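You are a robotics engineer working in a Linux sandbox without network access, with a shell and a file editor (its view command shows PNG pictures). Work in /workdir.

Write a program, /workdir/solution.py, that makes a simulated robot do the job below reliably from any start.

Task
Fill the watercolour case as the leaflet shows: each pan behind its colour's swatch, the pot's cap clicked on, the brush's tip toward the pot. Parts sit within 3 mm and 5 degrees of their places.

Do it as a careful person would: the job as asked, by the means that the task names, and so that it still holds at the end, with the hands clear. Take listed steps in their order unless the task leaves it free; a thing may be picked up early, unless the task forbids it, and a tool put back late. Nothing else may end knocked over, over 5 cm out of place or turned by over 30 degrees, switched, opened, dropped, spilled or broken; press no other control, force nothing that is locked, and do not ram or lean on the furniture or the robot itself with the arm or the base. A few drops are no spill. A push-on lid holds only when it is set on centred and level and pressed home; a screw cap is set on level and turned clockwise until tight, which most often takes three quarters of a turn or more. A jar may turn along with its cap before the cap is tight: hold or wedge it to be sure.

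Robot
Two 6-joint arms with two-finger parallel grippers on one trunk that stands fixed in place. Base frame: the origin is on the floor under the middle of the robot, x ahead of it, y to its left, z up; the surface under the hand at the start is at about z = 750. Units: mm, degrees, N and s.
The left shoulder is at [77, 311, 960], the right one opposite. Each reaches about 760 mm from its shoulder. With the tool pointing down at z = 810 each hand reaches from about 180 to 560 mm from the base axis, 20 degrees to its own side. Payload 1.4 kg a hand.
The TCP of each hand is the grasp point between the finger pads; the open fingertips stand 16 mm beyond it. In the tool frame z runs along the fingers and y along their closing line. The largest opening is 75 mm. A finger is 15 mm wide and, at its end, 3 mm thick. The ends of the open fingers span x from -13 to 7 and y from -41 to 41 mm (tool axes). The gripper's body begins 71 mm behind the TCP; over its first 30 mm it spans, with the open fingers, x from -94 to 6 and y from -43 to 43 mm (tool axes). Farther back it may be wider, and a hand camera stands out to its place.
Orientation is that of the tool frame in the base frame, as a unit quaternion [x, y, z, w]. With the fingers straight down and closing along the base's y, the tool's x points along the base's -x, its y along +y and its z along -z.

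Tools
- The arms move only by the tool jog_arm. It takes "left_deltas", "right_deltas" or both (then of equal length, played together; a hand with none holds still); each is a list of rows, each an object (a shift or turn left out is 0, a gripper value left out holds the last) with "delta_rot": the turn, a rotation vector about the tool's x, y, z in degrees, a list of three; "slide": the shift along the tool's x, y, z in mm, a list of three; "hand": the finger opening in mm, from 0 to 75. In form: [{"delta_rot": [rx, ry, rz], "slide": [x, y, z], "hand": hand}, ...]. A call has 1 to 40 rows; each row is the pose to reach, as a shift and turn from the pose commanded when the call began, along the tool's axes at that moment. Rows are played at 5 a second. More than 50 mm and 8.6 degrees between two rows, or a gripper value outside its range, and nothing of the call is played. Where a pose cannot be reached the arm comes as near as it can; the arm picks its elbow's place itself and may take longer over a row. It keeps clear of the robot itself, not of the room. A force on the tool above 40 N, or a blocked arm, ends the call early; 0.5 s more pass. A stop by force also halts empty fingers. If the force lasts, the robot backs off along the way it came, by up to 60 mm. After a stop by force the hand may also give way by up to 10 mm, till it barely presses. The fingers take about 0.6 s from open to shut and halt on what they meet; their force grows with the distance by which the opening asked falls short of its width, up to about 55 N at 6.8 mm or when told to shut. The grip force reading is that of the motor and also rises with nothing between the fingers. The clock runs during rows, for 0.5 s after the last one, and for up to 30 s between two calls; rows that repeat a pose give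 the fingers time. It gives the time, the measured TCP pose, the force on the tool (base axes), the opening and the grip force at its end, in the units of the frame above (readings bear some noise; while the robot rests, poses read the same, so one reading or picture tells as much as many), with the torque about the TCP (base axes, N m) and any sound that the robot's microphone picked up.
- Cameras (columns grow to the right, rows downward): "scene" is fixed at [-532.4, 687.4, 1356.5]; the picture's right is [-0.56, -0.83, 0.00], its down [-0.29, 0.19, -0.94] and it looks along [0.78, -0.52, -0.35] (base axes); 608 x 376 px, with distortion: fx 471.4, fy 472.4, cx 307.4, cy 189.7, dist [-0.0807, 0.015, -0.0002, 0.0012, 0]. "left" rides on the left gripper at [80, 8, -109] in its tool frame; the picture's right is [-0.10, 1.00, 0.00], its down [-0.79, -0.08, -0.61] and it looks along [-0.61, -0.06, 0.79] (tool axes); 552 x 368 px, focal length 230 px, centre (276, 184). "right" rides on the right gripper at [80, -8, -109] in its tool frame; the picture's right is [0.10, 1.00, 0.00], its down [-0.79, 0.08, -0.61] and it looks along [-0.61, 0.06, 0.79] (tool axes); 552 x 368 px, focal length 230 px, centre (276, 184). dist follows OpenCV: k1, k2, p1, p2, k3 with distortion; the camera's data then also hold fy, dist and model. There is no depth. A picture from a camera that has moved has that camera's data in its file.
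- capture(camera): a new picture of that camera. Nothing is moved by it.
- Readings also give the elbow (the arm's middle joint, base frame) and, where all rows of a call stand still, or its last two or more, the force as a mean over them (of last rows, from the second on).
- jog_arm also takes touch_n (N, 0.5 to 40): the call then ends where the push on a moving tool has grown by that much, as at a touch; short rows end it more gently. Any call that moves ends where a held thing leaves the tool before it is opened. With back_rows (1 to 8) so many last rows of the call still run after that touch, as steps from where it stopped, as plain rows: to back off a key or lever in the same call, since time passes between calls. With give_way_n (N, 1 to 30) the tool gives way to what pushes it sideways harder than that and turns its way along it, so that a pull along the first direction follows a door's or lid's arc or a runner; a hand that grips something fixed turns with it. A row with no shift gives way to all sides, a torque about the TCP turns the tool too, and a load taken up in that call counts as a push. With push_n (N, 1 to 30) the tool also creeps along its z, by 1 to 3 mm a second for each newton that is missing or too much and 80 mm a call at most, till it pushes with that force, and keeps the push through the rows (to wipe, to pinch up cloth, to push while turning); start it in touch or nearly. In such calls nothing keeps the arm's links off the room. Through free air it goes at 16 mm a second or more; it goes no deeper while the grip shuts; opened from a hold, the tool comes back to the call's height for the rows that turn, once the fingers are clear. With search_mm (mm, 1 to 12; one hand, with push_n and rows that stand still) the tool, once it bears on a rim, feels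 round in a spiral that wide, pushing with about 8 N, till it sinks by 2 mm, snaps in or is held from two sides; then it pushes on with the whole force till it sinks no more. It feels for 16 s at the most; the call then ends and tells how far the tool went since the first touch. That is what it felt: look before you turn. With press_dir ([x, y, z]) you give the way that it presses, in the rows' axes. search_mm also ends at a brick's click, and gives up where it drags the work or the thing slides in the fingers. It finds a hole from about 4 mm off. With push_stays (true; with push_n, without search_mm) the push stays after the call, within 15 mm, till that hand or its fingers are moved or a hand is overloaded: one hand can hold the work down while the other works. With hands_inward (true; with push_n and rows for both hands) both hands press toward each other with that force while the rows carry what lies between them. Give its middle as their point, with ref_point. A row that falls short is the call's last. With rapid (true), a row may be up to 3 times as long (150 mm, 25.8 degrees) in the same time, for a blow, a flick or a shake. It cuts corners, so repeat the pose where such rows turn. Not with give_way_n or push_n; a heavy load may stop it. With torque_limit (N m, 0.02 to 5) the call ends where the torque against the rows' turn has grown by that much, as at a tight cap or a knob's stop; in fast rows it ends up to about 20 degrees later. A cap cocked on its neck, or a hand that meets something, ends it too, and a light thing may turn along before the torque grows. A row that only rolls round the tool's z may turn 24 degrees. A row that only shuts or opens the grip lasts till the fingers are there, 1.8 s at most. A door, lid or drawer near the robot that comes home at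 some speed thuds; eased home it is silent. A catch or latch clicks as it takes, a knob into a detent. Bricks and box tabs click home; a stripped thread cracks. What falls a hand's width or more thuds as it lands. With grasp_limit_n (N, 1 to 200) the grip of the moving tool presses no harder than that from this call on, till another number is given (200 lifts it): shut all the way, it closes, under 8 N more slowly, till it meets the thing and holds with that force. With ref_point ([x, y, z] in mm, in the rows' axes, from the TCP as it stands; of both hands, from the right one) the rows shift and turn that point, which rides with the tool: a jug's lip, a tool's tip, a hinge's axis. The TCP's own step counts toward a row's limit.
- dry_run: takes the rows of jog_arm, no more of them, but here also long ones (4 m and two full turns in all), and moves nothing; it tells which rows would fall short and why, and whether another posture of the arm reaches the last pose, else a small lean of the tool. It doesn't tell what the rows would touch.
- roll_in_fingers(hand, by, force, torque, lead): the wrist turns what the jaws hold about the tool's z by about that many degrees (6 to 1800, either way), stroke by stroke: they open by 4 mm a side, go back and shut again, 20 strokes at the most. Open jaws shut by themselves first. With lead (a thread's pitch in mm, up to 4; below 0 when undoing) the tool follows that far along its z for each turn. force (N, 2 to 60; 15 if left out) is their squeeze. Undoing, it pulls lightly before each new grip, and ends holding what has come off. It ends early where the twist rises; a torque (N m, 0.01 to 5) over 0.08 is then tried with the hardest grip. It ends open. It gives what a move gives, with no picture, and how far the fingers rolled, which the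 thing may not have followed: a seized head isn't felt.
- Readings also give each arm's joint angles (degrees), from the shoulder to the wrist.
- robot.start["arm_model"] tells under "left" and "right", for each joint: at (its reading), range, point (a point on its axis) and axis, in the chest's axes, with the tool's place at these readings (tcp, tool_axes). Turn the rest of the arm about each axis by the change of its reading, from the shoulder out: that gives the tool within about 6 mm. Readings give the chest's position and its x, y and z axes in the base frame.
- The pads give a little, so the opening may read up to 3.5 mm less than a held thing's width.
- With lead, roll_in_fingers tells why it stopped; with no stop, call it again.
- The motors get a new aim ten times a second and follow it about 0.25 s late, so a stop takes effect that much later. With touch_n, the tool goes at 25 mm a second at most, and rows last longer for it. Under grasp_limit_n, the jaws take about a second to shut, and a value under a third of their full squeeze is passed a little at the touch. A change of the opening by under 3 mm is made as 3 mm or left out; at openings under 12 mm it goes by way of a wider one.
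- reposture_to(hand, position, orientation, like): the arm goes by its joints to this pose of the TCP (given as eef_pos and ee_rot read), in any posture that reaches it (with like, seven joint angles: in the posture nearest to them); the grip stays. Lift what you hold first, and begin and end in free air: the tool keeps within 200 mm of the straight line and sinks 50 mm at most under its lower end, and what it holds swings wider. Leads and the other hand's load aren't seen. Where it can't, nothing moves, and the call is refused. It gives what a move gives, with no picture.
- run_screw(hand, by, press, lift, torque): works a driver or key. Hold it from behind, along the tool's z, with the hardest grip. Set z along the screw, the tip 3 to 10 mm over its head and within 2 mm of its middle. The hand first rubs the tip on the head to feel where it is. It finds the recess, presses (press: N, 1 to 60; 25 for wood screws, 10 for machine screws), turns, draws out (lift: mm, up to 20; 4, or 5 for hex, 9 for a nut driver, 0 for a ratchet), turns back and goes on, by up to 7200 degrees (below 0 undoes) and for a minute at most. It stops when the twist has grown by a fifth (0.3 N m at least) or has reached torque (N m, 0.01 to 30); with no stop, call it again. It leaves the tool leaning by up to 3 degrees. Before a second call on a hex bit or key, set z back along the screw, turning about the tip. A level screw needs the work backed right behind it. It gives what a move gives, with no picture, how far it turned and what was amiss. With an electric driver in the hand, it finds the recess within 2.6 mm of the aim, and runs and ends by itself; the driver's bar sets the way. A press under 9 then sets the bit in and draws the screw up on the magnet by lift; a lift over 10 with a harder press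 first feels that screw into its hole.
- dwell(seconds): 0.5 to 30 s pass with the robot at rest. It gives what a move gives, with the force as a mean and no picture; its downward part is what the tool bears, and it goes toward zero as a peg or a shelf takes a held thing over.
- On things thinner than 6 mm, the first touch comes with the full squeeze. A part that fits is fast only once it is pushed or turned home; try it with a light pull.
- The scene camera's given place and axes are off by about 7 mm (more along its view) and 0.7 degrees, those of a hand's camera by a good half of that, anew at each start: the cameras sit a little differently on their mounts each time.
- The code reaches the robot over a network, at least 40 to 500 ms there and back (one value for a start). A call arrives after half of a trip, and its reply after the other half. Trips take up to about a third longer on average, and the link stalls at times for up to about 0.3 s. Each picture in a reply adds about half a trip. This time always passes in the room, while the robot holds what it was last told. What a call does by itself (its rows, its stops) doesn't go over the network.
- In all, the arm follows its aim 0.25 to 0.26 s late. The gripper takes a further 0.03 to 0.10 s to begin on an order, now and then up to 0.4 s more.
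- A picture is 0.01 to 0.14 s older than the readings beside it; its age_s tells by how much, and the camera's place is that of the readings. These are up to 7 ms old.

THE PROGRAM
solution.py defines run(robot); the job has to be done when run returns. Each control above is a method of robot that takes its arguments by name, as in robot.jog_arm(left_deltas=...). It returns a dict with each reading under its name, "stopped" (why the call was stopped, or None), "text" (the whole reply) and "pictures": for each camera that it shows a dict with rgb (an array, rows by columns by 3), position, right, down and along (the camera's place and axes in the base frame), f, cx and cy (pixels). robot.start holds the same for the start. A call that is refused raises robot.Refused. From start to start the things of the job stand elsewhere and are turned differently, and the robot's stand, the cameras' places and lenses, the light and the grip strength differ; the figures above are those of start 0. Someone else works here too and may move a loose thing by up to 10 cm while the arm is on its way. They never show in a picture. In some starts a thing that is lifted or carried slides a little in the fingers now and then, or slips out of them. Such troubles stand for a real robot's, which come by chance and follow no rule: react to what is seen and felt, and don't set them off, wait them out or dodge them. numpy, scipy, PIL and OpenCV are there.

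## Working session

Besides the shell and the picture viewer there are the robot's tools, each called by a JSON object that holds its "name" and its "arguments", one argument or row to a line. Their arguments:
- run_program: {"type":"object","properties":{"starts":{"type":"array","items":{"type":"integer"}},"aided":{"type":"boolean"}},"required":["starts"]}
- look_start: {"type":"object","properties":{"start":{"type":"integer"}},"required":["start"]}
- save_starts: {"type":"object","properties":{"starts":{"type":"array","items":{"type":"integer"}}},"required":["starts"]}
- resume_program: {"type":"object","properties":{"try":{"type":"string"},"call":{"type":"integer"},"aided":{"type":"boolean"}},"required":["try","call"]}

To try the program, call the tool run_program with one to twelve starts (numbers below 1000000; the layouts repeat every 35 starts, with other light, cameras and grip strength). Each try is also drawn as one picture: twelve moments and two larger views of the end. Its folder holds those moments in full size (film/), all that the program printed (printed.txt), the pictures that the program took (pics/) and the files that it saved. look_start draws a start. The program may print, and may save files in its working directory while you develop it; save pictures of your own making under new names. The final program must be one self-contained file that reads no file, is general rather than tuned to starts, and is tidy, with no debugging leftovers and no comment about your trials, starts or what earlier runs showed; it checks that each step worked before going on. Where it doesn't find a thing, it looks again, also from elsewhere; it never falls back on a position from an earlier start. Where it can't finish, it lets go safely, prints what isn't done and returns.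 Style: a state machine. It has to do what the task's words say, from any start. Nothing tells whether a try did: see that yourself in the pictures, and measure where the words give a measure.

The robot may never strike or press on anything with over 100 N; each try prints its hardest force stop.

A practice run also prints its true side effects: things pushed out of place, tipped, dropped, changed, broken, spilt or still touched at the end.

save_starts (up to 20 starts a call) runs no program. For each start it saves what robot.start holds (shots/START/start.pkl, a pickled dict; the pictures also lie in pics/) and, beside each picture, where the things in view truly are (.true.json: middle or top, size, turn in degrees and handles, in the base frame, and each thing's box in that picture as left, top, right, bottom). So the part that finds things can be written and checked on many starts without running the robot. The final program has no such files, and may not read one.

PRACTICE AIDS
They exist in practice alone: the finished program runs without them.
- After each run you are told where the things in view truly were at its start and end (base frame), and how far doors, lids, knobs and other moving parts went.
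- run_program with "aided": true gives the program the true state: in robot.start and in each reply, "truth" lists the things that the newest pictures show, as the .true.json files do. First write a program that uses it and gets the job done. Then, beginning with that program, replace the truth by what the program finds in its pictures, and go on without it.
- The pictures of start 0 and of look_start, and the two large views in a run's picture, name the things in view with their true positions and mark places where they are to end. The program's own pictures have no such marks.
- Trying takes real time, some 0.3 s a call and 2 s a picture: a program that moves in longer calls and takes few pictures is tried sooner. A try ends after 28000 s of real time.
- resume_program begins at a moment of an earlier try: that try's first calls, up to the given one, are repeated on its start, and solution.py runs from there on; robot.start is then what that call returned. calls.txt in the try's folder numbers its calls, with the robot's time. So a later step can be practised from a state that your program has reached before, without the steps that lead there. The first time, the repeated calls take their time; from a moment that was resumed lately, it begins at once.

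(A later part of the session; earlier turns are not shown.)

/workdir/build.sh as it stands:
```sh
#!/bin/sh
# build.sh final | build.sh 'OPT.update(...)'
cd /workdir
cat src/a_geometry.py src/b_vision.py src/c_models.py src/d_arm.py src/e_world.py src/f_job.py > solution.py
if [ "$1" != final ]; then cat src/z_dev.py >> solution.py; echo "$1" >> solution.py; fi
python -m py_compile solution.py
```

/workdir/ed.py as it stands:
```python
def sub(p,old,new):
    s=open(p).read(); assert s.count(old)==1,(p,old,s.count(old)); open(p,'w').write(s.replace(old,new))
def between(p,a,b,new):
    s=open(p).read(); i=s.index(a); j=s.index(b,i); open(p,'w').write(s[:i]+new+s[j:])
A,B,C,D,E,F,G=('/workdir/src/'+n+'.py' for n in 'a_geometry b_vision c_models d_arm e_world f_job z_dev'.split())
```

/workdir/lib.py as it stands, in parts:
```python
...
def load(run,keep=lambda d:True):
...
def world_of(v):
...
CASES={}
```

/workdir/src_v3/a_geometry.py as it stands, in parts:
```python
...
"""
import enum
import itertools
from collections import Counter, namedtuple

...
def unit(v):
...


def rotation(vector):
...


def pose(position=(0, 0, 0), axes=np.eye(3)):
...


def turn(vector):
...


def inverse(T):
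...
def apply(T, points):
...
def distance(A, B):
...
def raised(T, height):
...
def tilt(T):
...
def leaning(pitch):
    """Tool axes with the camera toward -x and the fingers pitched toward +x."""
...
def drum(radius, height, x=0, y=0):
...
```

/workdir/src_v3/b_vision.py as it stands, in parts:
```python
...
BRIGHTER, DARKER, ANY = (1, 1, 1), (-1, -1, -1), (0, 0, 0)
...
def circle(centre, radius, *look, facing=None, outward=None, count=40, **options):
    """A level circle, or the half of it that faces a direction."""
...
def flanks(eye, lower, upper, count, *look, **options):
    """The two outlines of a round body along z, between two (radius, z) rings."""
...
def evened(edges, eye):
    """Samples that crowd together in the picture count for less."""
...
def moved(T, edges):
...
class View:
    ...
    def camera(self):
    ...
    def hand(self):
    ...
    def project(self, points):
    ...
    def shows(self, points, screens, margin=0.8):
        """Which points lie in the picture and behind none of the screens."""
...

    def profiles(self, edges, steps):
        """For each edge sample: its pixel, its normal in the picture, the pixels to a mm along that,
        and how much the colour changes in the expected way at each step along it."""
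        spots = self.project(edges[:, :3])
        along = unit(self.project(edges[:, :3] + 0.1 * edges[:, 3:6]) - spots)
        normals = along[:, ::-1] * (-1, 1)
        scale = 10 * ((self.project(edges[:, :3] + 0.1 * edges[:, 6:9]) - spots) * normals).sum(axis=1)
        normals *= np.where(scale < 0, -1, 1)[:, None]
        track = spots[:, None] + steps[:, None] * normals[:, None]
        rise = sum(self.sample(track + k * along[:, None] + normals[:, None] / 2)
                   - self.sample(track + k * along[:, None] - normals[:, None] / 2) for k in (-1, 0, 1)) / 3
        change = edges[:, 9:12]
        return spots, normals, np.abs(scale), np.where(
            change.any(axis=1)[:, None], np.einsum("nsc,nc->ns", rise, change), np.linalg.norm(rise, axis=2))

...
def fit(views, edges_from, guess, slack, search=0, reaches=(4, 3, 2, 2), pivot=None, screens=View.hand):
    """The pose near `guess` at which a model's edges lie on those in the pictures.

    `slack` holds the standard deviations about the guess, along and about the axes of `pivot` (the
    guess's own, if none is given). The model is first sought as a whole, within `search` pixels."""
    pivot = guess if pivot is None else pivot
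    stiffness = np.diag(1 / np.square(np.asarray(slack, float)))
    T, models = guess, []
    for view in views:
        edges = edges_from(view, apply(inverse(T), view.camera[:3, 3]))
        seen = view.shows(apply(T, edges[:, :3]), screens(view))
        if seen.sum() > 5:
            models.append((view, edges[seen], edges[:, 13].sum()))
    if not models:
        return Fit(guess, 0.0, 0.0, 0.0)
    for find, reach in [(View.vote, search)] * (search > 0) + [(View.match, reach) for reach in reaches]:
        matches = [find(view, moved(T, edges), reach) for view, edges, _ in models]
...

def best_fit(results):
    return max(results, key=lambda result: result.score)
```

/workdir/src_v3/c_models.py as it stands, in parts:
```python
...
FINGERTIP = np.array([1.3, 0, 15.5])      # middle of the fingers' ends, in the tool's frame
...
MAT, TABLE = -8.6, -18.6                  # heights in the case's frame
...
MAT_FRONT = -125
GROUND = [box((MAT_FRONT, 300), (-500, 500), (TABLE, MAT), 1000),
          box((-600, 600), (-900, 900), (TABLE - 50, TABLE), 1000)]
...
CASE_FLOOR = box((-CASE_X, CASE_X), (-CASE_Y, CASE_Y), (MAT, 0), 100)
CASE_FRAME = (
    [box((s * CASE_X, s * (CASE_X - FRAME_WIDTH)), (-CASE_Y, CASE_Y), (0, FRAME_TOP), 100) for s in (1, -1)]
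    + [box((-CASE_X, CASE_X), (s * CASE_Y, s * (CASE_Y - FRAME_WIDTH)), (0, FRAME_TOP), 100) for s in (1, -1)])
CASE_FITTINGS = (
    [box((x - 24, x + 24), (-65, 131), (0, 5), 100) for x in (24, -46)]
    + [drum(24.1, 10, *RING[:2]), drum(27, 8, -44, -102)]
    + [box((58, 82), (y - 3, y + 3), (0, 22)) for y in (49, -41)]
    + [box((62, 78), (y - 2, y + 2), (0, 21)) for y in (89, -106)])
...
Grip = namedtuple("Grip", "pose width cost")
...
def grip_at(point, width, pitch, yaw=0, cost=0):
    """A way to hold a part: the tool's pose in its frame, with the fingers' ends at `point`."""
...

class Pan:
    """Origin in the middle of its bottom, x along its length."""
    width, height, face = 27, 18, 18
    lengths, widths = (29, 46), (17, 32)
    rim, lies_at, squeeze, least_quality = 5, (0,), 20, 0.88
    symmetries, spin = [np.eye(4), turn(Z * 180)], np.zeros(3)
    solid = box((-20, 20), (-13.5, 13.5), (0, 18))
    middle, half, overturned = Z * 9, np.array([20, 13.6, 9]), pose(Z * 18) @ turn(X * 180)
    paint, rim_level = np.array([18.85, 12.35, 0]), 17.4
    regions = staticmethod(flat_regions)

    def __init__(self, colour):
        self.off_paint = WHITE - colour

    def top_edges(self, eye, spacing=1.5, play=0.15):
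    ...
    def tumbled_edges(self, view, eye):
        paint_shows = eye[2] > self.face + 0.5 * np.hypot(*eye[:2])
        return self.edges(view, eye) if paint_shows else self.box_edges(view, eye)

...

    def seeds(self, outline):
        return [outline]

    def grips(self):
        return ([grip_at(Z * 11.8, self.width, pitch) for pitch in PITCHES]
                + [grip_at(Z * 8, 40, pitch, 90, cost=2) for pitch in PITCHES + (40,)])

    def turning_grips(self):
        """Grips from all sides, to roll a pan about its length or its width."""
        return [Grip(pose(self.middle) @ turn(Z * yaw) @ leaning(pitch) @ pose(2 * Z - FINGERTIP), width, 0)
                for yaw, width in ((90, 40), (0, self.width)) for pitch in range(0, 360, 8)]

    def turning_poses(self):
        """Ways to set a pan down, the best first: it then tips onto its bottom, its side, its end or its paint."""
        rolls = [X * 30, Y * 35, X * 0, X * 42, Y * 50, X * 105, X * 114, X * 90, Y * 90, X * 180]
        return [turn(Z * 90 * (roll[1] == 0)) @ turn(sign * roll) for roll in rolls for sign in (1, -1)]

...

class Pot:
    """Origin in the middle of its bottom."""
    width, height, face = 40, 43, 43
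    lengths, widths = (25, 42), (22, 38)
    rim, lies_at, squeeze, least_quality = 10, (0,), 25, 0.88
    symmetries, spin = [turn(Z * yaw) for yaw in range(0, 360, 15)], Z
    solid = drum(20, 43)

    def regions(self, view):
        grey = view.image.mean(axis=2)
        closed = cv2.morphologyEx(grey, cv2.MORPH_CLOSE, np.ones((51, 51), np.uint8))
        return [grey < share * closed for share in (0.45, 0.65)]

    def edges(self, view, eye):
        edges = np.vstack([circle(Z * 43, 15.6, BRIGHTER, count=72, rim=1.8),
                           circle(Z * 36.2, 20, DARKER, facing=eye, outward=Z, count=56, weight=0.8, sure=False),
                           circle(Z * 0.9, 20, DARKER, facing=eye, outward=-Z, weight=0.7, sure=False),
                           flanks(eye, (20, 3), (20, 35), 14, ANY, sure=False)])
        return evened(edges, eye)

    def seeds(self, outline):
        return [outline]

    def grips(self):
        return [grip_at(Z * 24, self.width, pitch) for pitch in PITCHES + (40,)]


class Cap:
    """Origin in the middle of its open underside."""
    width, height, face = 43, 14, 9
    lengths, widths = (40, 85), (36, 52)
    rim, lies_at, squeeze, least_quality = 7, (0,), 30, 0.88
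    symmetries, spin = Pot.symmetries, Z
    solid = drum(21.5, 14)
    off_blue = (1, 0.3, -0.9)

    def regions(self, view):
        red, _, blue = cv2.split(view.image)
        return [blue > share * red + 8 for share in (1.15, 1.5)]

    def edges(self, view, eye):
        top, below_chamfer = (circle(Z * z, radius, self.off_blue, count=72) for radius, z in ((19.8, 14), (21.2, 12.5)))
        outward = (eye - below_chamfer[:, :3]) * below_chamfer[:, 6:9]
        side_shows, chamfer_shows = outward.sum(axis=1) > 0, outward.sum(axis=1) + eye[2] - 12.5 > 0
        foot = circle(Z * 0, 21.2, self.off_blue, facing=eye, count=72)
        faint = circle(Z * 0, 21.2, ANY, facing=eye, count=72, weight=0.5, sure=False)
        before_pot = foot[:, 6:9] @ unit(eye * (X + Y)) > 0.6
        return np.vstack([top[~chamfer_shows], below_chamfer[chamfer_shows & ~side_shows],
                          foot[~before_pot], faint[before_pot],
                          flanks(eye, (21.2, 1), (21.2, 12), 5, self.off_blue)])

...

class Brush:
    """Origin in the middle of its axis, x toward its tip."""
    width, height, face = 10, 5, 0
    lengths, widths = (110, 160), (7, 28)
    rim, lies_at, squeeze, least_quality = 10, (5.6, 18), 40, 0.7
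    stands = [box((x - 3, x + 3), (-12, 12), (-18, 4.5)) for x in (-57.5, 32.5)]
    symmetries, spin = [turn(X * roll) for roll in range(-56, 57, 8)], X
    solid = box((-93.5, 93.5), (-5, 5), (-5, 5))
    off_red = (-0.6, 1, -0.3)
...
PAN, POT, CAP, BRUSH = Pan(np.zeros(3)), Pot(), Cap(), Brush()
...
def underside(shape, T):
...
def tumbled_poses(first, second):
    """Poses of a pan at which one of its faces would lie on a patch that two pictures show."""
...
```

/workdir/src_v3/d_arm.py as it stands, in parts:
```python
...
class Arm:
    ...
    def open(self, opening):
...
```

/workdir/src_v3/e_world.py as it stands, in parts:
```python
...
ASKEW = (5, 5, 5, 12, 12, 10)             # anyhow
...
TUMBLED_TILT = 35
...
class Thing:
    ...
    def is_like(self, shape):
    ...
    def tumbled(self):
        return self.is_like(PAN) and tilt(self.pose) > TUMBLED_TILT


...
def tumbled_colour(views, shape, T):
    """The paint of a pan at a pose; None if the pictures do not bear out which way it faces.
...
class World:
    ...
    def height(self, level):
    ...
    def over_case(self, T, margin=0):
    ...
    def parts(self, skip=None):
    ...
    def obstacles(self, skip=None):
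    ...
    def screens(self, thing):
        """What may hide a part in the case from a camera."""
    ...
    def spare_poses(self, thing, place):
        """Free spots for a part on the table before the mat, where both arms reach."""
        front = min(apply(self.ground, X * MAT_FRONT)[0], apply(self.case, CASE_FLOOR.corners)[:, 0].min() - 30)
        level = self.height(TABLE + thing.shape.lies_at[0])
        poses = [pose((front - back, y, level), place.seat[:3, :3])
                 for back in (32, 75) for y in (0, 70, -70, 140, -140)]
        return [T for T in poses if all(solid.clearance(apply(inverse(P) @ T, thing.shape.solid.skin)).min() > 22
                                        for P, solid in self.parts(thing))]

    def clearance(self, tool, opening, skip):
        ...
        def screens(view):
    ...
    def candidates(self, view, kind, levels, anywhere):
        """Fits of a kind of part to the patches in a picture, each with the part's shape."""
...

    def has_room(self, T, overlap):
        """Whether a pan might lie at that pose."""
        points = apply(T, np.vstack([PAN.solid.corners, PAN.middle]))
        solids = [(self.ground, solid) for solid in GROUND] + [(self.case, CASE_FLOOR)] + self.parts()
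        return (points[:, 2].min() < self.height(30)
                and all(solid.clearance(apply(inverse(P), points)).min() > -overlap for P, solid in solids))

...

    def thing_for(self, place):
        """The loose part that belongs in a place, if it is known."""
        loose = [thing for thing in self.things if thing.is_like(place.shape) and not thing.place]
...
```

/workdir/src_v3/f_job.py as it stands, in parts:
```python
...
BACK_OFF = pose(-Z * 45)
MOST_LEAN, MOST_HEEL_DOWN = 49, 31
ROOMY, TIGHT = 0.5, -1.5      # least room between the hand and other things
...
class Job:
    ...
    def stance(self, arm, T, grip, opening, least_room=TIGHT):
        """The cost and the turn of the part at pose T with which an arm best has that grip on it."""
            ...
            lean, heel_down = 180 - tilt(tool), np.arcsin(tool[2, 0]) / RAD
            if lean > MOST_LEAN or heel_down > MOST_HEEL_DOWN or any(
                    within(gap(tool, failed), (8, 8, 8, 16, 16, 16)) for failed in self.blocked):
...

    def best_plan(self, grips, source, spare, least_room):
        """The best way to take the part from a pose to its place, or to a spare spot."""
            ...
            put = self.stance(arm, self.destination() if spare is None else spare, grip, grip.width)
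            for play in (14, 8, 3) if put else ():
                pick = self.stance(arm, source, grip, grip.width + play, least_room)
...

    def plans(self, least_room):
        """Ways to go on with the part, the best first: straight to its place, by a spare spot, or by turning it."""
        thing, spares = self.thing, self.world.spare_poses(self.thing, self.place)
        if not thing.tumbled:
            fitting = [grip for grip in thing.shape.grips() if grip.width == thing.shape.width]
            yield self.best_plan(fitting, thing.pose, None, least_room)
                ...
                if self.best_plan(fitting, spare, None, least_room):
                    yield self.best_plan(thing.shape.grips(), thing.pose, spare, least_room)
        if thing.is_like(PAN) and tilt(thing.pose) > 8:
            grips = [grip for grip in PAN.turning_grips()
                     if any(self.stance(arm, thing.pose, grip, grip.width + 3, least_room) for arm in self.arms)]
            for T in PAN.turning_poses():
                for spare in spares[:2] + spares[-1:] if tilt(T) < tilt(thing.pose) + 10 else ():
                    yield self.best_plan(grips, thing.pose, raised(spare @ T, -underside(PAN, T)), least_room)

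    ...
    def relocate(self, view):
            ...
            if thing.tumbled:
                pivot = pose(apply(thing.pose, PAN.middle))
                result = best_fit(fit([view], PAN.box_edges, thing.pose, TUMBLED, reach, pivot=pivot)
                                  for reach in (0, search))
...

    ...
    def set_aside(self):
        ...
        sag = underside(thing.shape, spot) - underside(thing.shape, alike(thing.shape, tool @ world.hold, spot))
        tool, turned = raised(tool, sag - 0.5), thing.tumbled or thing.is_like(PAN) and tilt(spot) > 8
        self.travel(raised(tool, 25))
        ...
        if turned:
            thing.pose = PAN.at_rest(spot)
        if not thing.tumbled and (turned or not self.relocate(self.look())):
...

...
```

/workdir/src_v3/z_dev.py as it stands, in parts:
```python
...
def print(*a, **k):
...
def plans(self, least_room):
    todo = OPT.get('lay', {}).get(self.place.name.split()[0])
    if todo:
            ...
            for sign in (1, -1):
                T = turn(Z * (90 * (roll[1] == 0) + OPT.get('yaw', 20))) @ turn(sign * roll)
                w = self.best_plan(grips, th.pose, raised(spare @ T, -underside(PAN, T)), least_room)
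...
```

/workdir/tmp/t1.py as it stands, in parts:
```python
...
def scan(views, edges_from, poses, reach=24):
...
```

```bash
cd /workdir; python - <<'E'
from ed import *
# ---- vision: scan
sub(B,'''    def profiles(self, edges, steps):''','''    def grain(self):
        """The direction across the edge at each pixel, as the cosine and sine of twice its angle."""
        slope = (cv2.Sobel(self.image, -1, 1, 0) + 1j * cv2.Sobel(self.image, -1, 0, 1)) / 8
        field = np.square(slope).sum(axis=2) / (np.square(np.abs(slope)).sum(axis=2) + 12)
        return cv2.GaussianBlur(np.dstack([field.real, field.imag]).astype(np.float32), (0, 0), 1.2)

    def profiles(self, edges, steps):''')
sub(B,'''def best_fit(results):''','''def scan(views, edges_from, poses, reach):
    """The poses, each shifted level by up to `reach` to where its edges run with the pictures' grain, best first."""
    steps, grains, found = np.arange(-reach, reach, 3.0), [view.grain() for view in views], []
    shifts = np.array(list(itertools.product(steps, steps, [0])))
    for T in poses:
        scores = np.zeros(len(shifts))
        for view, grain in zip(views, grains):
            edges = moved(T, edges_from(view, apply(inverse(T), view.camera[:3, 3])))[::2]
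            pixels = view.project(edges[:, :3] + shifts[:, None]).astype(np.float32)
            x, y = view.profiles(edges, np.zeros(1))[1].T
            scores += np.einsum("snc,cn,n->s", cv2.remap(grain, pixels, None, cv2.INTER_NEAREST),
                                [x * x - y * y, 2 * x * y], edges[:, 12] / edges[:, 12].sum())
        found.append((scores.max(), pose(shifts[scores.argmax()]) @ T))
    return [T for _, T in sorted(found, key=lambda option: -option[0])]


def best_fit(results):''')
# ---- shapes
sub(C,'''class Pan:
''','''class Shape:
    """A kind of part: how it looks, and how it can be held. One that has tumbled is turned upright
    by taking it with a turning grip and setting it down in a turning pose, the first that will do."""
    lies_at, least_quality = (0,), 0.88
    turning_axes = ()

    def seeds(self, outline):
        """The poses that the part may have, given the outline of its face."""
        return [outline]

    def turning_grips(self):
        return [Grip(pose(self.middle) @ turn(Z * yaw) @ leaning(pitch) @ pose(depth * Z - FINGERTIP), width, 0)
                for yaw, width, depth in self.turning_axes for pitch in range(0, 360, 8)]

    def turning_poses(self):
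        return []

    def at_rest(self, T):
        return T


class Pan(Shape):
''')
sub(C,'''    rim, lies_at, squeeze, least_quality = 5, (0,), 20, 0.88
    symmetries, spin = [np.eye(4), turn(Z * 180)], np.zeros(3)
''','''    rim, squeeze = 5, 20
    symmetries, spin = [np.eye(4), turn(Z * 180)], np.zeros(3)
    turning_axes = ((90, 40, 2), (0, 27, 2))      # yaw, width and depth of the grips
''')
s=open(C).read().replace('box_edges','contour'); open(C,'w').write(s)
s=open(F).read().replace('PAN.box_edges','thing.shape.contour'); open(F,'w').write(s)
sub(C,'''    def seeds(self, outline):
        return [outline]

    def grips(self):
        return ([grip_at(Z * 11.8''','''    def grips(self):
        return ([grip_at(Z * 11.8''')
between(C,'''    def turning_grips(self):
        """Grips from all sides''','''    def turning_poses(self):
        """Ways''','')
sub(C,'''"""Ways to set a pan down, the best first: it then tips onto its bottom, its side, its end or its paint."""''','''"""From these a pan tips onto its bottom, its side, its end or its paint."""''')
sub(C,'''class Pot:
    """Origin in the middle of its bottom."""''','''class Round(Shape):
    """A hollow part that is round about its z axis. `profile` holds the (radius, z) of its corners."""
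    symmetries, spin = [turn(Z * yaw) for yaw in range(0, 360, 15)], Z

    def contour(self, view, eye):
        (_, bottom), *_, (_, top) = self.profile
        edges = [circle(Z * z, radius, ANY, facing=None if z == bottom > eye[2] or z == top < eye[2] else eye, play=0.4)
                 for radius, z in self.profile]
        edges += [flanks(eye, (radius, low + 1), (radius, high - 1), round((high - low) / 2.5), ANY, play=0.4)
                  for (_, low), (radius, high) in zip(self.profile, self.profile[1:])]
        if unit(eye - self.mouth[0, 2] * Z)[2] * np.sign(self.mouth[0, 2] - self.middle[2]) > 0.15:
            edges.append(self.mouth)
        return evened(np.vstack(edges), eye)

    tumbled_edges = contour

    def rests(self):
        """The ways in which the part may stand or lie, with its middle over the origin."""
        turns = [np.eye(4), turn(Y * 180)] + [turn(Z * yaw) @ turn(Y * 90) for yaw in range(0, 360, 20)]
        poses = [T @ pose(-self.middle) for T in turns]
        return [raised(T, -underside(self, T)) for T in poses]

    def turning_poses(self):
        return [turn(Y * sign * angle) for angle in self.turning_tilts for sign in (1, -1)]


class Pot(Round):
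    """Origin in the middle of its bottom."""''')
sub(C,'''    rim, lies_at, squeeze, least_quality = 10, (0,), 25, 0.88
    symmetries, spin = [turn(Z * yaw) for yaw in range(0, 360, 15)], Z
    solid = drum(20, 43)
''','''    rim, squeeze = 10, 25
    solid, middle = drum(20, 43), Z * 21
    profile, mouth = ((20, 0.9), (20, 36.2), (17.4, 43)), circle(Z * 43, 15.6, BRIGHTER, rim=1.8)
    turning_axes, turning_tilts = ((0, 40, 7),), (0, 14, 26, 90, 108, 120)
''')
sub(C,'''    def seeds(self, outline):
        return [outline]

    def grips(self):
        return [grip_at(Z * 24''','''    def grips(self):
        return [grip_at(Z * 24''')
sub(C,'class Cap:','class Cap(Round):')
sub(C,'''    rim, lies_at, squeeze, least_quality = 7, (0,), 30, 0.88
    symmetries, spin = Pot.symmetries, Z
    solid = drum(21.5, 14)
''','''    rim, squeeze = 7, 30
    solid, middle = drum(21.5, 14), Z * 7
    profile, mouth = ((21.2, 0), (21.2, 13)), circle(Z * 0, 18, ANY, play=0.4)
    turning_axes, turning_tilts = ((0, 43, 2),), (0, 25, 45, 90)
''')
sub(C,'''    def seeds(self, outline):
        return [outline]

    def grips(self):
        return [grip_at(Z * (2.5''','''    def grips(self):
        return [grip_at(Z * (2.5''')
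sub(C,'''        top, below_chamfer = (circle(Z * z, radius, self.off_blue, count=72) for radius, z in ((19.8, 14), (21.2, 12.5)))
''','''        top = circle(Z * 14, 19.8, self.off_blue, count=72)
        below_chamfer = circle(Z * 12.5, 21.2, self.off_blue, count=72)
''')
sub(C,'class Brush:','class Brush(Shape):')
# ---- world
sub(E,"return self.is_like(PAN) and tilt(self.pose) > TUMBLED_TILT","return self.shape is not BRUSH and tilt(self.pose) > TUMBLED_TILT")
between(E,'''        front = min(apply(self.ground''','''        return [T for T in poses if all''','''        front = min(MAT_FRONT, apply(inverse(self.ground) @ self.case, CASE_FLOOR.corners)[:, 0].min() - 30)
        level = TABLE + thing.shape.lies_at[0]
        poses = [self.ground @ pose((front - back, y - self.ground[1, 3], level), place.seat[:3, :3])
                 for back in (35, 75) for y in (0, 70, -70, 140, -140)]
''')
between(E,'''    def has_room(''','''    def thing_for(''','''    def has_room(self, shape, T, overlap):
        """Whether a part might lie at that pose."""
        points = apply(T, np.vstack([shape.solid.corners, shape.solid.corners.mean(axis=0)]))
        solids = [(self.ground, solid) for solid in GROUND] + [(self.case, CASE_FLOOR)] + self.parts()
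        return (points[:, 2].min() < self.height(45 if shape is CAP else 30)
                and all(solid.clearance(apply(inverse(P), points)).min() > -overlap for P, solid in solids))

    def resting_poses(self, views, shape):
        """The ways in which a round part might rest at each point of a grid that the pictures show."""
        for x, y in itertools.product(range(-245, 200, 48), range(-432, 433, 48)):
            in_case = self.over_case(self.ground @ pose((x, y, 0)), 15)
            for level in [MAT if x > MAT_FRONT else TABLE] + [0, 9, PAN.height] * int(in_case):
                spot = self.ground @ pose((x, y, level))
                if all(distance(spot, view.camera) < 330 and view.shows(spot[None, :3, 3], view.hand())
                       for view in views):
                    yield from (spot @ T for T in shape.rests())

    def discover(self, views, shape):
        """Takes in parts of a shape however and wherever they lie, if two pictures agree on them."""
        is_pan = isinstance(shape, Pan)
        if is_pan:
            seeds = list(tumbled_poses(*views))
        else:
            seeds = [result.pose for view in views for _, result in self.candidates(view, shape, (0, 20), True)]
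        if isinstance(shape, Round):
            seeds += scan(views, shape.contour, self.resting_poses(views, shape), 24)[:30]
        results = [fit(views, shape.tumbled_edges, T, ASKEW, reaches=(6, 4, 3, 2, 2), screens=self.screens(None))
                   for T in seeds if self.has_room(shape, T, 7)]
        for result in sorted(results, key=lambda result: -result.score):
            if result.quality > 0.65 and result.support > 1.2 and self.has_room(shape, result.pose, 3):
                thing = Thing(shape, result.pose)
                if not is_pan:
                    return self.things.append(thing)
                thing.colours = [tumbled_colour(views, shape, result.pose)]
                if thing.colours[0] is not None:
                    self.things.append(thing)

''')
sub(C,'''    def seeds(self, outline):
        return [outline @ turn''','''    tumbled_edges = edges

    def seeds(self, outline):
        return [outline @ turn''')
# ---- job
sub(F,'''        if thing.is_like(PAN) and tilt(thing.pose) > 8:
            grips = [grip for grip in PAN.turning_grips()''','''        if tilt(thing.pose) > 8:
            grips = [grip for grip in shape.turning_grips()''')
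sub(F,'''            for T in PAN.turning_poses():''','''            for T in shape.turning_poses():''')
sub(F,'raised(spare @ T, -underside(PAN, T))','raised(spare @ T, -underside(shape, T))')
sub(F,'''        thing, spares = self.thing, self.world.spare_poses(self.thing, self.place)
        if not thing.tumbled:
            fitting = [grip for grip in thing.shape.grips() if grip.width == thing.shape.width]''','''        thing, shape, spares = self.thing, self.thing.shape, self.world.spare_poses(self.thing, self.place)
        if not thing.tumbled:
            fitting = [grip for grip in shape.grips() if grip.width == shape.width]''')
sub(F,'yield self.best_plan(thing.shape.grips(), thing.pose','yield self.best_plan(shape.grips(), thing.pose')
sub(F,'pivot = pose(apply(thing.pose, PAN.middle))','pivot = pose(apply(thing.pose, thing.shape.middle))')
sub(F,"thing.tumbled or thing.is_like(PAN) and tilt(spot) > 8","thing.tumbled or tilt(spot) > 8")
sub(F,"thing.pose = PAN.at_rest(spot)","thing.pose = thing.shape.at_rest(spot)")
# ---- dev
sub(G,"todo = OPT.get('lay', {}).get(self.place.name.split()[0])","todo = OPT.get('lay', {}).get(self.place.name.split()[0]); PAN = self.place.shape")
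sub(G,"T = turn(Z * (90 * (roll[1] == 0) + OPT.get('yaw', 20))) @ turn(sign * roll)","T = turn(Z * (90 * (roll[1] == 0) + OPT.get('yaw', 20))) @ turn(sign * roll)")
E
cat > tmp/t2.py <<'E'
exec(open('/workdir/lib.py').read())
V=load('024_start141',lambda d:495<d['n']<675 and d['state']=='search'); ns=sorted(V)
for a,b in list(zip(ns[::2],ns[1::2]))[:int(os.environ.get('N',40))]:
    vs=[V[a],V[b]]; w=world_of(vs[0]); t=time.process_time(); n=len(w.things)
    if vs[0].cam!=vs[1].cam or any(t.shape is POT for t in w.things): continue
    tc=CASES['024_start141']; C=pose((*tc['centre'][:2],768.6),rotation(Z*(tc['yaw']+90))); true=apply(w.case@inverse(C),(621,-194,781))
    w.discover(vs,POT); print(a,b,'cpu %.1f'%(time.process_time()-t),[(apply(t.pose,POT.middle)-true,t.pose[:3,2]) for t in w.things[n:]])
E
OMP_NUM_THREADS=1 python tmp/t2.py
```

```text
496 498 cpu 6.2 []
500 502 cpu 6.6 [(array([-0.52,  0.77, -0.21]), array([-0.07, -1.  , -0.02]))]
504 506 cpu 5.8 [(array([-0.85,  0.88,  0.19]), array([-0.08, -1.  , -0.01]))]
508 510 cpu 5.6 []
512 514 cpu 7.6 []
516 518 cpu 3.4 [(array([ 0.33,  0.56, -1.75]), array([-0.08, -1.  ,  0.  ]))]
520 522 cpu 7.1 []
524 526 cpu 3.4 []
529 531 cpu 6.2 []
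533 535 cpu 5.8 []
537 539 cpu 3.7 []
541 543 cpu 3.2 []
546 548 cpu 7.4 [(array([-0.38,  0.76, -0.18]), array([-0.07, -1.  , -0.02]))]
550 552 cpu 6.8 [(array([-0.8 ,  0.88,  0.31]), array([-0.07, -1.  , -0.02]))]
554 556 cpu 5.2 [(array([-1.17,  0.84,  0.32]), array([-0.07, -1.  , -0.02]))]
558 560 cpu 4.7 []
562 564 cpu 6.3 []
566 568 cpu 3.3 [(array([ 0.23, -0.11, -1.73]), array([-0.08, -1.  ,  0.  ]))]
570 572 cpu 5.8 []
574 576 cpu 2.6 []
579 581 cpu 3.9 []
583 585 cpu 3.3 []
587 589 cpu 1.9 []
591 593 cpu 2.0 []
596 598 cpu 4.0 [(array([-0.9 ,  0.67,  0.48]), array([-0.07, -1.  , -0.01]))]
600 602 cpu 4.2 []
604 606 cpu 4.3 [(array([-0.8 ,  0.77,  0.1 ]), array([-0.08, -1.  , -0.01]))]
608 610 cpu 4.0 []
612 614 cpu 8.2 []
616 618 cpu 3.7 [(array([ 0.2 ,  0.03, -1.51]), array([-0.08, -1.  , -0.  ]))]
620 622 cpu 5.9 []
624 626 cpu 3.0 []
629 631 cpu 6.1 []
633 635 cpu 3.5 []
637 639 cpu 2.0 []
641 643 cpu 1.9 []
646 648 cpu 3.9 []
650 652 cpu 4.3 [(array([-0.22,  0.66, -0.47]), array([-0.07, -1.  , -0.02]))]
654 656 cpu 3.7 [(array([-0.75,  0.79,  0.07]), array([-0.08, -1.  , -0.01]))]
658 660 cpu 3.5 []
```

```bash
cd /workdir; python - <<'E'
from ed import *
between(E,'''        if isinstance(shape, Round):
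            seeds += scan''','''        for result in sorted(results''','''        if isinstance(shape, Round):
            seeds += scan(views, shape.contour, self.resting_poses(views, shape), 24)[:200]
        results = [fit(views, shape.tumbled_edges, T, ASKEW, reaches=(6, 4, 3, 2, 2), screens=self.screens(None))
                   for T in itertools.islice((T for T in seeds if self.has_room(shape, T, 7)), 60)]
''')
E
cat >> tmp/t2.py <<'E'
    if os.environ.get('DBG'):
        S=scan(vs,POT.contour,w.resting_poses(vs,POT),24); k=[i for i,T in enumerate(S) if np.linalg.norm(apply(T,POT.middle)-true)<8]; print(len(S),k[:5])
        for i in k[:4]:
            r=fit(vs,POT.contour,S[i],ASKEW,reaches=(6,4,3,2,2),screens=w.screens(None)); print(r.quality,r.support,r.score,apply(r.pose,POT.middle)-true,r.pose[:3,2],w.has_room(POT,r.pose,3))
E
DBG=1 N=2 OMP_NUM_THREADS=1 python tmp/t2.py
```

```text
496 498 cpu 4.5 [(array([-1.01,  1.22,  0.53]), array([-0.06, -1.  , -0.03]))]
1060 [41, 125, 145, 220, 319]
0.6626393622983542 0.42462503406257696 0.5515268074447093 [ 4.47  1.56 -4.38] [-0.06 -1.   -0.03] False
0.6195268538381762 0.3276415245182335 0.5492706698869061 [ 0.38 -0.7  -0.84] [0.03 1.   0.03] False
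0.3504641765858606 0.5251537776880322 0.28905236220933267 [-6.32  0.81  2.32] [-0.12 -0.09 -0.99] False
0.43325011995218204 0.48849250913627296 0.35036811241802335 [-2.25  1.76  0.99] [ 0.03 -1.    0.02] False
500 502 cpu 4.9 [(array([-0.52,  0.77, -0.21]), array([-0.07, -1.  , -0.02]))]
1140 [24, 394, 424, 468, 489]
0.794932540797495 0.49956421862323264 0.6093600629022573 [-0.86  0.63  0.11] [-0.07 -1.   -0.01] False
0.2850940272558452 0.45257440758601253 0.21670402855250903 [ 1.5   2.11 -1.54] [-0.96  0.28 -0.06] False
0.30022050407868794 0.4895200488273703 0.2163558667289104 [ 2.34  4.51 -1.75] [-1.    0.05 -0.05] False
0.3045209659356459 0.3408632597248814 0.2743048942438588 [-7.85  0.79  1.57] [ 0.38 -0.92  0.09] False
```

```bash
cd /workdir; cat > tmp/t3.py <<'E'
exec(open('/workdir/lib.py').read())
V=load('024_start141',lambda d:495<d['n']<510)
for a,b in ((496,498),(500,502)):
    vs=[V[a],V[b]]; w=world_of(vs[0])
    tc=CASES['024_start141']; C=pose((*tc['centre'][:2],768.6),rotation(Z*(tc['yaw']+90))); true=apply(w.case@inverse(C),(621,-194,781))
    print('true',apply(inverse(w.case),true))
    S=scan(vs,POT.contour,w.resting_poses(vs,POT),24)
    for T in S[:8]: print(apply(inverse(w.case)@T,POT.middle),T[:3,2],w.has_room(POT,T,7))
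    print([i for i,T in enumerate([T for T in S if w.has_room(POT,T,7)]) if np.linalg.norm(apply(T,POT.middle)-true)<8][:5])
E
OMP_NUM_THREADS=1 python tmp/t3.py
```

```text
true [  51.  -194.    12.4]
[ 36.92 -98.84  11.4 ] [-0.93 -0.37  0.  ] True
[  18.77 -104.36   31.  ] [ 0.  0. -1.] True
[  24.85 -101.52   22.  ] [ 0.  0. -1.] True
[ 37.   -95.84  11.4 ] [0.93 0.37 0.  ] True
[ 30.92 -98.68  20.  ] [-0.93 -0.37  0.  ] True
[ 33.92 -98.76  13.4 ] [ 0.  0. -1.] True
[  36.84 -101.84   11.4 ] [-1.   -0.03  0.  ] True
[  30.76 -104.68   20.  ] [-1.   -0.03  0.  ] True
[39, 117, 137, 202, 296]
true [  51.  -194.    12.4]
[ 36.92 -98.84  11.4 ] [-0.93 -0.37  0.  ] True
[ 37.   -95.84  11.4 ] [0.93 0.37 0.  ] True
[ 34.   -95.76  11.4 ] [-0.75 -0.66  0.  ] True
[  30.84 -101.68   20.  ] [-0.93 -0.37  0.  ] True
[ 33.92 -98.76  13.4 ] [ 0.  0. -1.] True
[ 37.08 -92.84  11.4 ] [0.75 0.66 0.  ] True
[  27.85 -101.6    22.  ] [ 0.  0. -1.] True
[-50.16 -54.08  11.4 ] [1.   0.03 0.  ] True
[22, 366, 395, 436, 457]
```

```bash
cd /workdir; python - <<'E'
from ed import *
between(E,'''    def has_room(''','''        for result in sorted(results''','''    def has_room(self, shape, T, overlap):
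        """Whether a part might lie at that pose."""
        points = apply(T, np.vstack([shape.solid.skin, shape.solid.corners.mean(axis=0)]))
        fits_in = isinstance(shape, Pan) or tilt(T) < TUMBLED_TILT
        return points[:, 2].min() < self.height(45 if shape is CAP else 30) and all(
            solid.clearance(apply(inverse(P), points)).min() > -overlap
            for P, solid in self.obstacles() if not (fits_in and solid in CASE_FRAME + CASE_FITTINGS))

    def resting_spots(self, views):
        """A grid of spots that the pictures show, on the levels where something might rest."""
        for x, y in itertools.product(range(-245, 200, 48), range(-432, 433, 48)):
            in_case = self.over_case(self.ground @ pose((x, y, 0)), 15)
            for level in [MAT if x > MAT_FRONT else TABLE] + [0, 9, PAN.height] * int(in_case):
                spot = self.ground @ pose((x, y, level))
                if all(distance(spot, view.camera) < 330 and view.shows(spot[None, :3, 3], view.hand())
                       for view in views):
                    yield spot

    def discover(self, views, shape):
        """Takes in parts of a shape however and wherever they lie, if two pictures agree on them."""
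        is_pan = isinstance(shape, Pan)
        if is_pan:
            seeds = list(tumbled_poses(*views))
        else:
            seeds = [result.pose for view in views for _, result in self.candidates(view, shape, (0, 20), True)]
        for spot in self.resting_spots(views) if isinstance(shape, Round) else ():
            seeds += scan(views, shape.contour, [spot @ T for T in shape.rests()], 24)[:4]
        results = [fit(views, shape.tumbled_edges, T, ASKEW, reaches=(6, 4, 3, 2, 2), screens=self.screens(None))
                   for T in seeds if self.has_room(shape, T, 7)]
''')
sub(B,'''    def grain(self):''','''    @functools.cached_property
    def grain(self):''')
sub(B,'''    steps, grains, found = np.arange(-reach, reach, 3.0), [view.grain() for view in views], []
''','''    steps, found = np.arange(-reach, reach, 3.0), []
''')
sub(B,'for view, grain in zip(views, grains):','for view in views:')
sub(B,'cv2.remap(grain, pixels','cv2.remap(view.grain, pixels')
sub(A,'import enum\n','import enum\nimport functools\n')
E
sed -i '/DBG/,$d' tmp/t2.py; N=12 OMP_NUM_THREADS=1 python tmp/t2.py
```

```text
496 498 cpu 7.9 [(array([-1.01,  1.22,  0.53]), array([-0.06, -1.  , -0.03]))]
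500 502 cpu 10.0 [(array([-0.52,  0.77, -0.21]), array([-0.07, -1.  , -0.02]))]
504 506 cpu 7.0 [(array([-0.85,  0.88,  0.19]), array([-0.08, -1.  , -0.01]))]
508 510 cpu 9.8 []
512 514 cpu 9.1 []
516 518 cpu 3.0 [(array([ 0.33,  0.56, -1.75]), array([-0.08, -1.  ,  0.  ]))]
520 522 cpu 7.4 []
524 526 cpu 2.8 []
529 531 cpu 7.9 []
533 535 cpu 9.7 []
537 539 cpu 5.5 []
541 543 cpu 3.7 []
```

```bash
cd /workdir; ./build.sh "OPT.update(only=['pot'])"; sed -n 488,494p runs/024_start141/calls.txt | cut -c1-150
```

```text
488 692.9 s capture
489 694.9 s jog_arm
490 697.7 s jog_arm
491 699.7 s jog_arm
492 701.5 s jog_arm
493 710.5 s jog_arm
494 710.6 s capture
```

{"name": "resume_program", "arguments": {
  "try": "024_start141",
  "call": 492,
  "aided": true
}}

```text
start 141: the program ran to its end; ended at 1081 s after 177 calls; force stops 0; side effects: none; picture: runs/025_start141/film.png
truly, at the start (base frame, mm): yellow paint pan middle [570.0, -195.0, 769.0], turned -93.0 degrees; beige paint pan middle [490.0, 262.0, 769.0], turned -89.0 degrees; orange paint pan middle [493.0, -348.0, 769.0], turned 13.0 degrees; red paint pan middle [570.0, 329.0, 769.0], turned -83.0 degrees; pink paint pan middle [490.0, 195.0, 769.0], turned -100.0 degrees; purple paint pan middle [570.0, -262.0, 769.0], turned -82.0 degrees; blue paint pan middle [570.0, 262.0, 769.0], turned -94.0 degrees; teal paint pan middle [570.0, -329.0, 769.0], turned -92.0 degrees; green paint pan middle [490.0, -195.0, 769.0], turned -88.0 degrees; brown paint pan middle [570.0, 195.0, 769.0], turned -84.0 degrees; grey paint pan middle [490.0, -262.0, 769.0], turned -98.0 degrees; black paint pan middle [490.0, 329.0, 769.0], turned -99.0 degrees; water pot middle [660.0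, -215.0, 782.0], turned -90.0 degrees; mop brush middle [670.0, 257.0, 778.0], turned 54.0 degrees; pot cap middle [660.0, -300.0, 767.0], turned -90.0 degrees; blue t-shirt middle [442.0, 791.0, 760.0], its own corners (two of the hem, then the upper outer ends) [[242.0, 942.0, 752.0], [265.0, 630.0, 752.0], [555.0, 579.0, 754.0], [539.0, 964.0, 751.0]], the middle of its top edge [550.0, 791.0, 752.0], 56% lying open
truly, at the end (base frame, mm): yellow paint pan middle [595.0, 113.0, 777.0], turned -90.0 degrees; beige paint pan middle [595.0, 81.0, 777.0], turned -90.0 degrees; orange paint pan middle [594.0, 49.0, 777.0], turned -90.0 degrees; red paint pan middle [594.0, 17.0, 777.0], turned -90.0 degrees; pink paint pan middle [595.0, -15.0, 777.0], turned -90.0 degrees; purple paint pan middle [594.0, -47.0, 777.0], turned -90.0 degrees; blue paint pan middle [524.0, 113.0, 777.0], turned -90.0 degrees; teal paint pan middle [524.0, 81.0, 777.0], turned -90.0 degrees; green paint pan middle [524.0, 49.0, 777.0], turned -90.0 degrees; brown paint pan middle [525.0, 17.0, 777.0], turned -90.0 degrees; grey paint pan middle [524.0, -15.0, 777.0], turned -90.0 degrees; black paint pan middle [524.0, -47.0, 777.0], turned -90.0 degrees; water pot middle [596.0, -101.0, 790.0], turned -72.0 degrees; mop brush middle [670.0, 257.0, 778.0], turned 0.0 degrees; pot cap middle [596.0, -101.0, 811.0], turned -95.0 degrees; sliding lid middle [387.0, -257.0, 586.0], turned -90.0 degrees
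Not done: yellow pan, beige pan, orange pan, red pan, pink pan, purple pan, blue pan, teal pan, green pan, brown pan, grey pan, black pan, brush
calls 177 pics 73 cpu 100 troubles 0
```

```bash
cd /workdir; grep -v "^   [a-z]* pan \|^   #[0-9]* \(A\|none\)[^a-z]*q[0-9.]* s[0-9.]*$" runs/025_start141/log.txt | cut -c1-190 | head -70
```

```text
== SURVEY None #0 t 0
   mount q0.90
   mount q0.91
   #35 none
   #37 none
left err [ -1.03   0.38   0.1    0.45   1.48  -1.56  -5.75 -18.97   5.15] n 4 mount [-1.66  0.16  7.62  0.12  0.1  -0.22]
right err [  0.59  -0.53  -0.26  -0.43  -0.93  -1.21  -0.89 -14.44  -3.01] n 1 mount [ 1.78  0.26  5.02 -0.15  0.31 -0.11]
   water pot None
   pot cap None
   brush [101.4 257.9   9.4 -91.1] n1 c0.00
   things 1
== SEARCH water pot #37 t 767.8
 ! searched water pot [53 -172 12 74 66 -73] true ([621.0, -194.0, 781.0], -6.0, 90) err[-0.6 0.5 -0.4] TILT90
== PLAN water pot right cost 3.8 pitch 56 open 43 SPARE t90>14 w40 cpu 0.8
== PICK water pot #72 t 899.5
   #74 none q0.71 s0.08 reloc [52.5 -172.7 12.1 -73.1] t90 q0.87/0.73 fz-8.3 miss [-1.4 -0.6 44.6] err[-0.8 0.0 -0.4] TILT90
   #76 none q0.69 s0.08 reloc [51.9 -170.0 12.0 -72.9] t90 q0.89/0.76 fz-8.3 miss [1.4 -0.6 20.4] err[-1.2 2.6 -0.5] TILT90
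   #78 none q0.57 s0.06 reloc [55.2 -169.0 11.8 -72.8] t90 q0.81/0.70 fz-8.3 miss [1.8 -1.8 4.5] err[-2.8 3.6 0.2] TILT90
   #80 none q0.50 s0.05 reloc [54.4 -168.5 11.4 -72.8] t90 q0.78/0.65 fz-8.3 miss [2.3 -2.0 3.3] err[-2.7 4.1 -0.1] TILT90
   #82 none q0.50 s0.05 reloc [53.4 -167.5 11.0 -72.6] t90 q0.77/0.63 fz-8.3 miss [2.5 -2.0 2.9] err[-3.6 5.1 -0.5] TILT90
pick: something is in the fingers' way
== RECOVER water pot #82 t 918.5
== SEARCH water pot #84 t 921.8
 ! searched water pot [58 -173 13 75 66 -72] true ([627.0, -194.0, 781.0], 174.0, 90) err[-0.9 -0.1 -0.1] TILT90
== PLAN water pot right cost 1.2 pitch 48 open 54 SPARE t91>26 w40 cpu 1.4
== PICK water pot #89 t 932.2
   #92 none q0.62 s0.14 reloc [59.4 -175.8 12.4 -72.5] t91 q0.57/0.54 fz-10.9 miss [2.3 -1.2 44.8] err[0.1 -3.2 -0.3] TILT90
   #94 none q0.56 s0.07 reloc [58.5 -173.4 12.6 -72.2] t91 q0.63/0.55 fz-10.9 miss [-0.6 0.8 18.3] err[-0.7 -0.8 -0.1] TILT90
   #96 none q0.60 s0.05 reloc [58.8 -175.3 12.7 -72.7] t91 q0.57/0.58 fz-10.9 miss [-0.1 0.5 -0.9] err[-0.6 -2.7 0.1] TILT90
== SET_ASIDE water pot #98 t 957.5
== SEARCH water pot #105 t 970.4
 ! searched water pot [-156 8 -19 0 0 54] true ([414.0, 8.0, 771.0], -18.0, 0) err[0.3 0.4 0.5]
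== PLAN water pot right cost 3.9 pitch 29 open 54  cpu 3.0
== PICK water pot #107 t 975.9
   #109 none q0.62 s0.25 reloc [-154.5 10.5 -18.8 53.9] t1 q1.00/0.79 fz-18.6 miss [-2.4 -0.6 44.6] err[1.3 2.3 0.3]
   #111 none q0.35 s0.12 reloc [-156.0 12.3 -19.5 53.9] t1 q1.00/0.80 fz-19.6 miss [-0.5 2.8 19.2] err[-0.2 4.1 -0.4]
   #113 none q0.38 s0.08 reloc [-156.3 12.2 -19.3 53.9] t1 q1.00/0.80 fz-19.3 miss [0.4 0.3 -0.5] err[-0.5 4.1 -0.2]
   #115 none q0.37 s0.08 hold [2.2 -0.1 -0.4] q0.99/0.81 w 39.1 err[0.2 3.6 -1.0]
== PUT water pot #116 t 991.8
   #118 A0.1 q0.92 s0.30 hold [2.2 -0.6 0.2] q0.84/0.74 at [-3.6 -0.6 29.7 0.1 -0.6 0.2] err[-0.1 0.3 -0.2]
   #120 A1.7 q0.92 s0.27 hold [2.3 -0.3 -0.3] q0.95/0.82 at [0.3 1.0 13.5 -0.1 0.4 0.0] err[0.1 -0.2 -0.4]
   #122 A0.1 q0.91 s0.27 hold [2.4 -0.2 -0.4] q0.95/0.82 at [0.3 0.9 13.3 -0.1 0.4 0.0] err[0.2 -0.3 -0.6]
   #124 A0.5 q0.91 s0.27 hold [2.4 0.0 -0.8] q0.99/0.84 at [0.2 0.1 11.8 -0.1 0.9 0.0] err[0.2 -0.1 -0.1]
   #126 A0.7 q0.81 s0.22 hold [2.4 -0.4 -0.3] q0.93/0.73 at [0.9 -0.4 0.7 0.1 -0.1 0.0] err[0.6 0.3 -0.2]
== CHECK water pot #129 t 1006.9
   #130 A2.2 q0.89 s0.30 sits water pot [-0.6 -0.3 -0.2 0.0 0.0 0.0] q0.97/0.80 seated 0.80 askew 0.87 err[-0.9 0.5 -0.1]
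== PLAN pot cap right cost 5.3 pitch 34 open 57  cpu 3.9
== PICK pot cap #130 t 1006.9
   #132 none q0.83 s0.02 reloc [91.0 -301.2 -9.7 169.8] t0 q0.90/0.80 fz-9.9 miss [-1.1 -0.3 48.9] err[1.0 -1.1 -1.1]
   #134 none q0.00 s0.00 reloc [91.1 -303.2 -9.9 169.8] t0 q0.88/0.77 fz-9.9 miss [3.6 -1.6 16.0] err[1.2 -3.2 -1.3]
   #136 none q0.00 s0.00 reloc [91.1 -303.4 -9.7 169.8] t0 q0.85/0.61 fz-9.7 miss [-1.6 -1.7 0.7] err[1.1 -3.4 -1.1]
   #138 none q0.00 s0.00 reloc [90.8 -302.0 -9.3 169.8] t0 q0.85/0.61 fz-9.3 miss [0.4 0.6 -0.4] err[0.9 -2.0 -0.7]
   #140 none q0.00 s0.00 hold [1.4 -0.4 -0.5] q0.62/0.51 w 41.6 err[0.7 -2.6 -0.9]
== PUT pot cap #141 t 1023.5
   #143 A1.6 q0.92 s0.23 hold [1.2 -0.3 -0.2] q0.82/0.65 at [-0.9 1.3 16.1 0.0 -0.3 0.5] err[0.3 -0.1 -0.3]
   #145 A1.1 q0.94 s0.25 hold [1.2 -0.2 -0.3] q0.77/0.60 at [-0.5 1.0 13.7 -0.1 -0.1 0.2] err[0.7 0.5 -0.7]
   #147 A0.2 q0.93 s0.25 hold [1.4 -0.2 -0.1] q0.75/0.56 at [-0.4 0.9 10.6 -0.1 -0.3 0.3] err[-0.3 0.4 -0.8]
   #149 A0.5 q0.94 s0.25 SLIP [1.4 -0.3 -0.9] q0.87/0.70 at [0.9 -0.1 10.1 0.0 0.5 0.1] err[0.1 0.5 -0.3]
   #151 A0.1 q0.95 s0.25 hold [1.1 -0.2 -0.7] q0.85/0.67 at [1.3 -0.2 10.0 -0.1 0.3 0.1] err[0.4 0.4 -0.4]
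   #153 A0.8 q0.91 s0.25 hold [1.4 -0.3 -0.6] q0.82/0.65 at [-1.5 -1.2 7.3 -0.1 0.4 0.0] err[-0.3 0.4 -0.1]
   #155 A0.7 q0.85 s0.23 SLIP [1.3 -0.3 -0.5] q0.82/0.61 at [0.8 -0.3 2.2 0.1 -0.3 0.0] err[-0.1 0.2 -0.2]
== PRESS pot cap #158 t 1040.5
   #159 A1.9 q0.94 s0.21 reloc [26.0 -101.7 36.6 0.0] t1 q0.98/0.93 fz36.4 err[0.0 0.3 -0.8]
   push 8 [594.2 -107.3 836.7] lean 26 [3.3, 1.6, 9.9]
   push 14 [594.4 -107.3 834.7] lean 28 [-1.5, 0.7, 16.4]
 ! #165 t=1055.4 ['heard: snap']
   push 20 [593.5 -107.5 832.3] lean 28 [-3.5, -0.7, 22.7]
== CHECK pot cap #167 t 1058.2
   #168 A2.4 q0.85 s0.42 sits pot cap [-0.4 -0.3 -0.1 0.0 0.1 0.0] q0.98/0.84 seated 0.84 askew 0.89 err[-0.7 -0.5 0.5]
== REVIEW pot cap #168 t 1058.2
```

```bash
cd /workdir; python - <<'E'
from ed import *
sub(C,'''    lies_at, least_quality = (0,), 0.88
    turning_axes = ()
''','''    lies_at, least_quality = (0,), 0.88
    plays = (14, 8, 3)                            # how much wider than the part the fingers may open
    most_heel_down = 31
    turning_axes = ()                             # yaw, width and depth of the turning grips
''')
sub(C,"((90, 40, 2), (0, 27, 2))      # yaw, width and depth of the grips","((90, 40, 2), (0, 27, 2))")
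sub(C,'''    symmetries, spin = [turn(Z * yaw) for yaw in range(0, 360, 15)], Z

    def contour''','''    symmetries, spin = [turn(Z * yaw) for yaw in range(0, 360, 15)], Z
    plays = (14, 7)

    def contour''')
sub(C,"turning_axes, turning_tilts = ((0, 43, 2),), (0, 25, 45, 90)","turning_axes, turning_tilts, most_heel_down = ((0, 43, 2),), (0, 25, 45, 90, 95), 44")
sub(F,"MOST_LEAN, MOST_HEEL_DOWN = 49, 31","MOST_LEAN = 49")
sub(F,"heel_down > MOST_HEEL_DOWN or any(","heel_down > self.thing.shape.most_heel_down or any(")
sub(F,"for play in (14, 8, 3) if put else ():","for play in self.thing.shape.plays if put else ():")
sub(F,"self.stance(arm, thing.pose, grip, grip.width + 3, least_room) for arm in self.arms)]","self.stance(arm, thing.pose, grip, grip.width, least_room) for arm in self.arms)]")
E
./build.sh "OPT.update(only=['pot'],lay=dict(pot=[(0,82,0),(0,160,0)]),yaw=0)"
```

```text
(no output)
```

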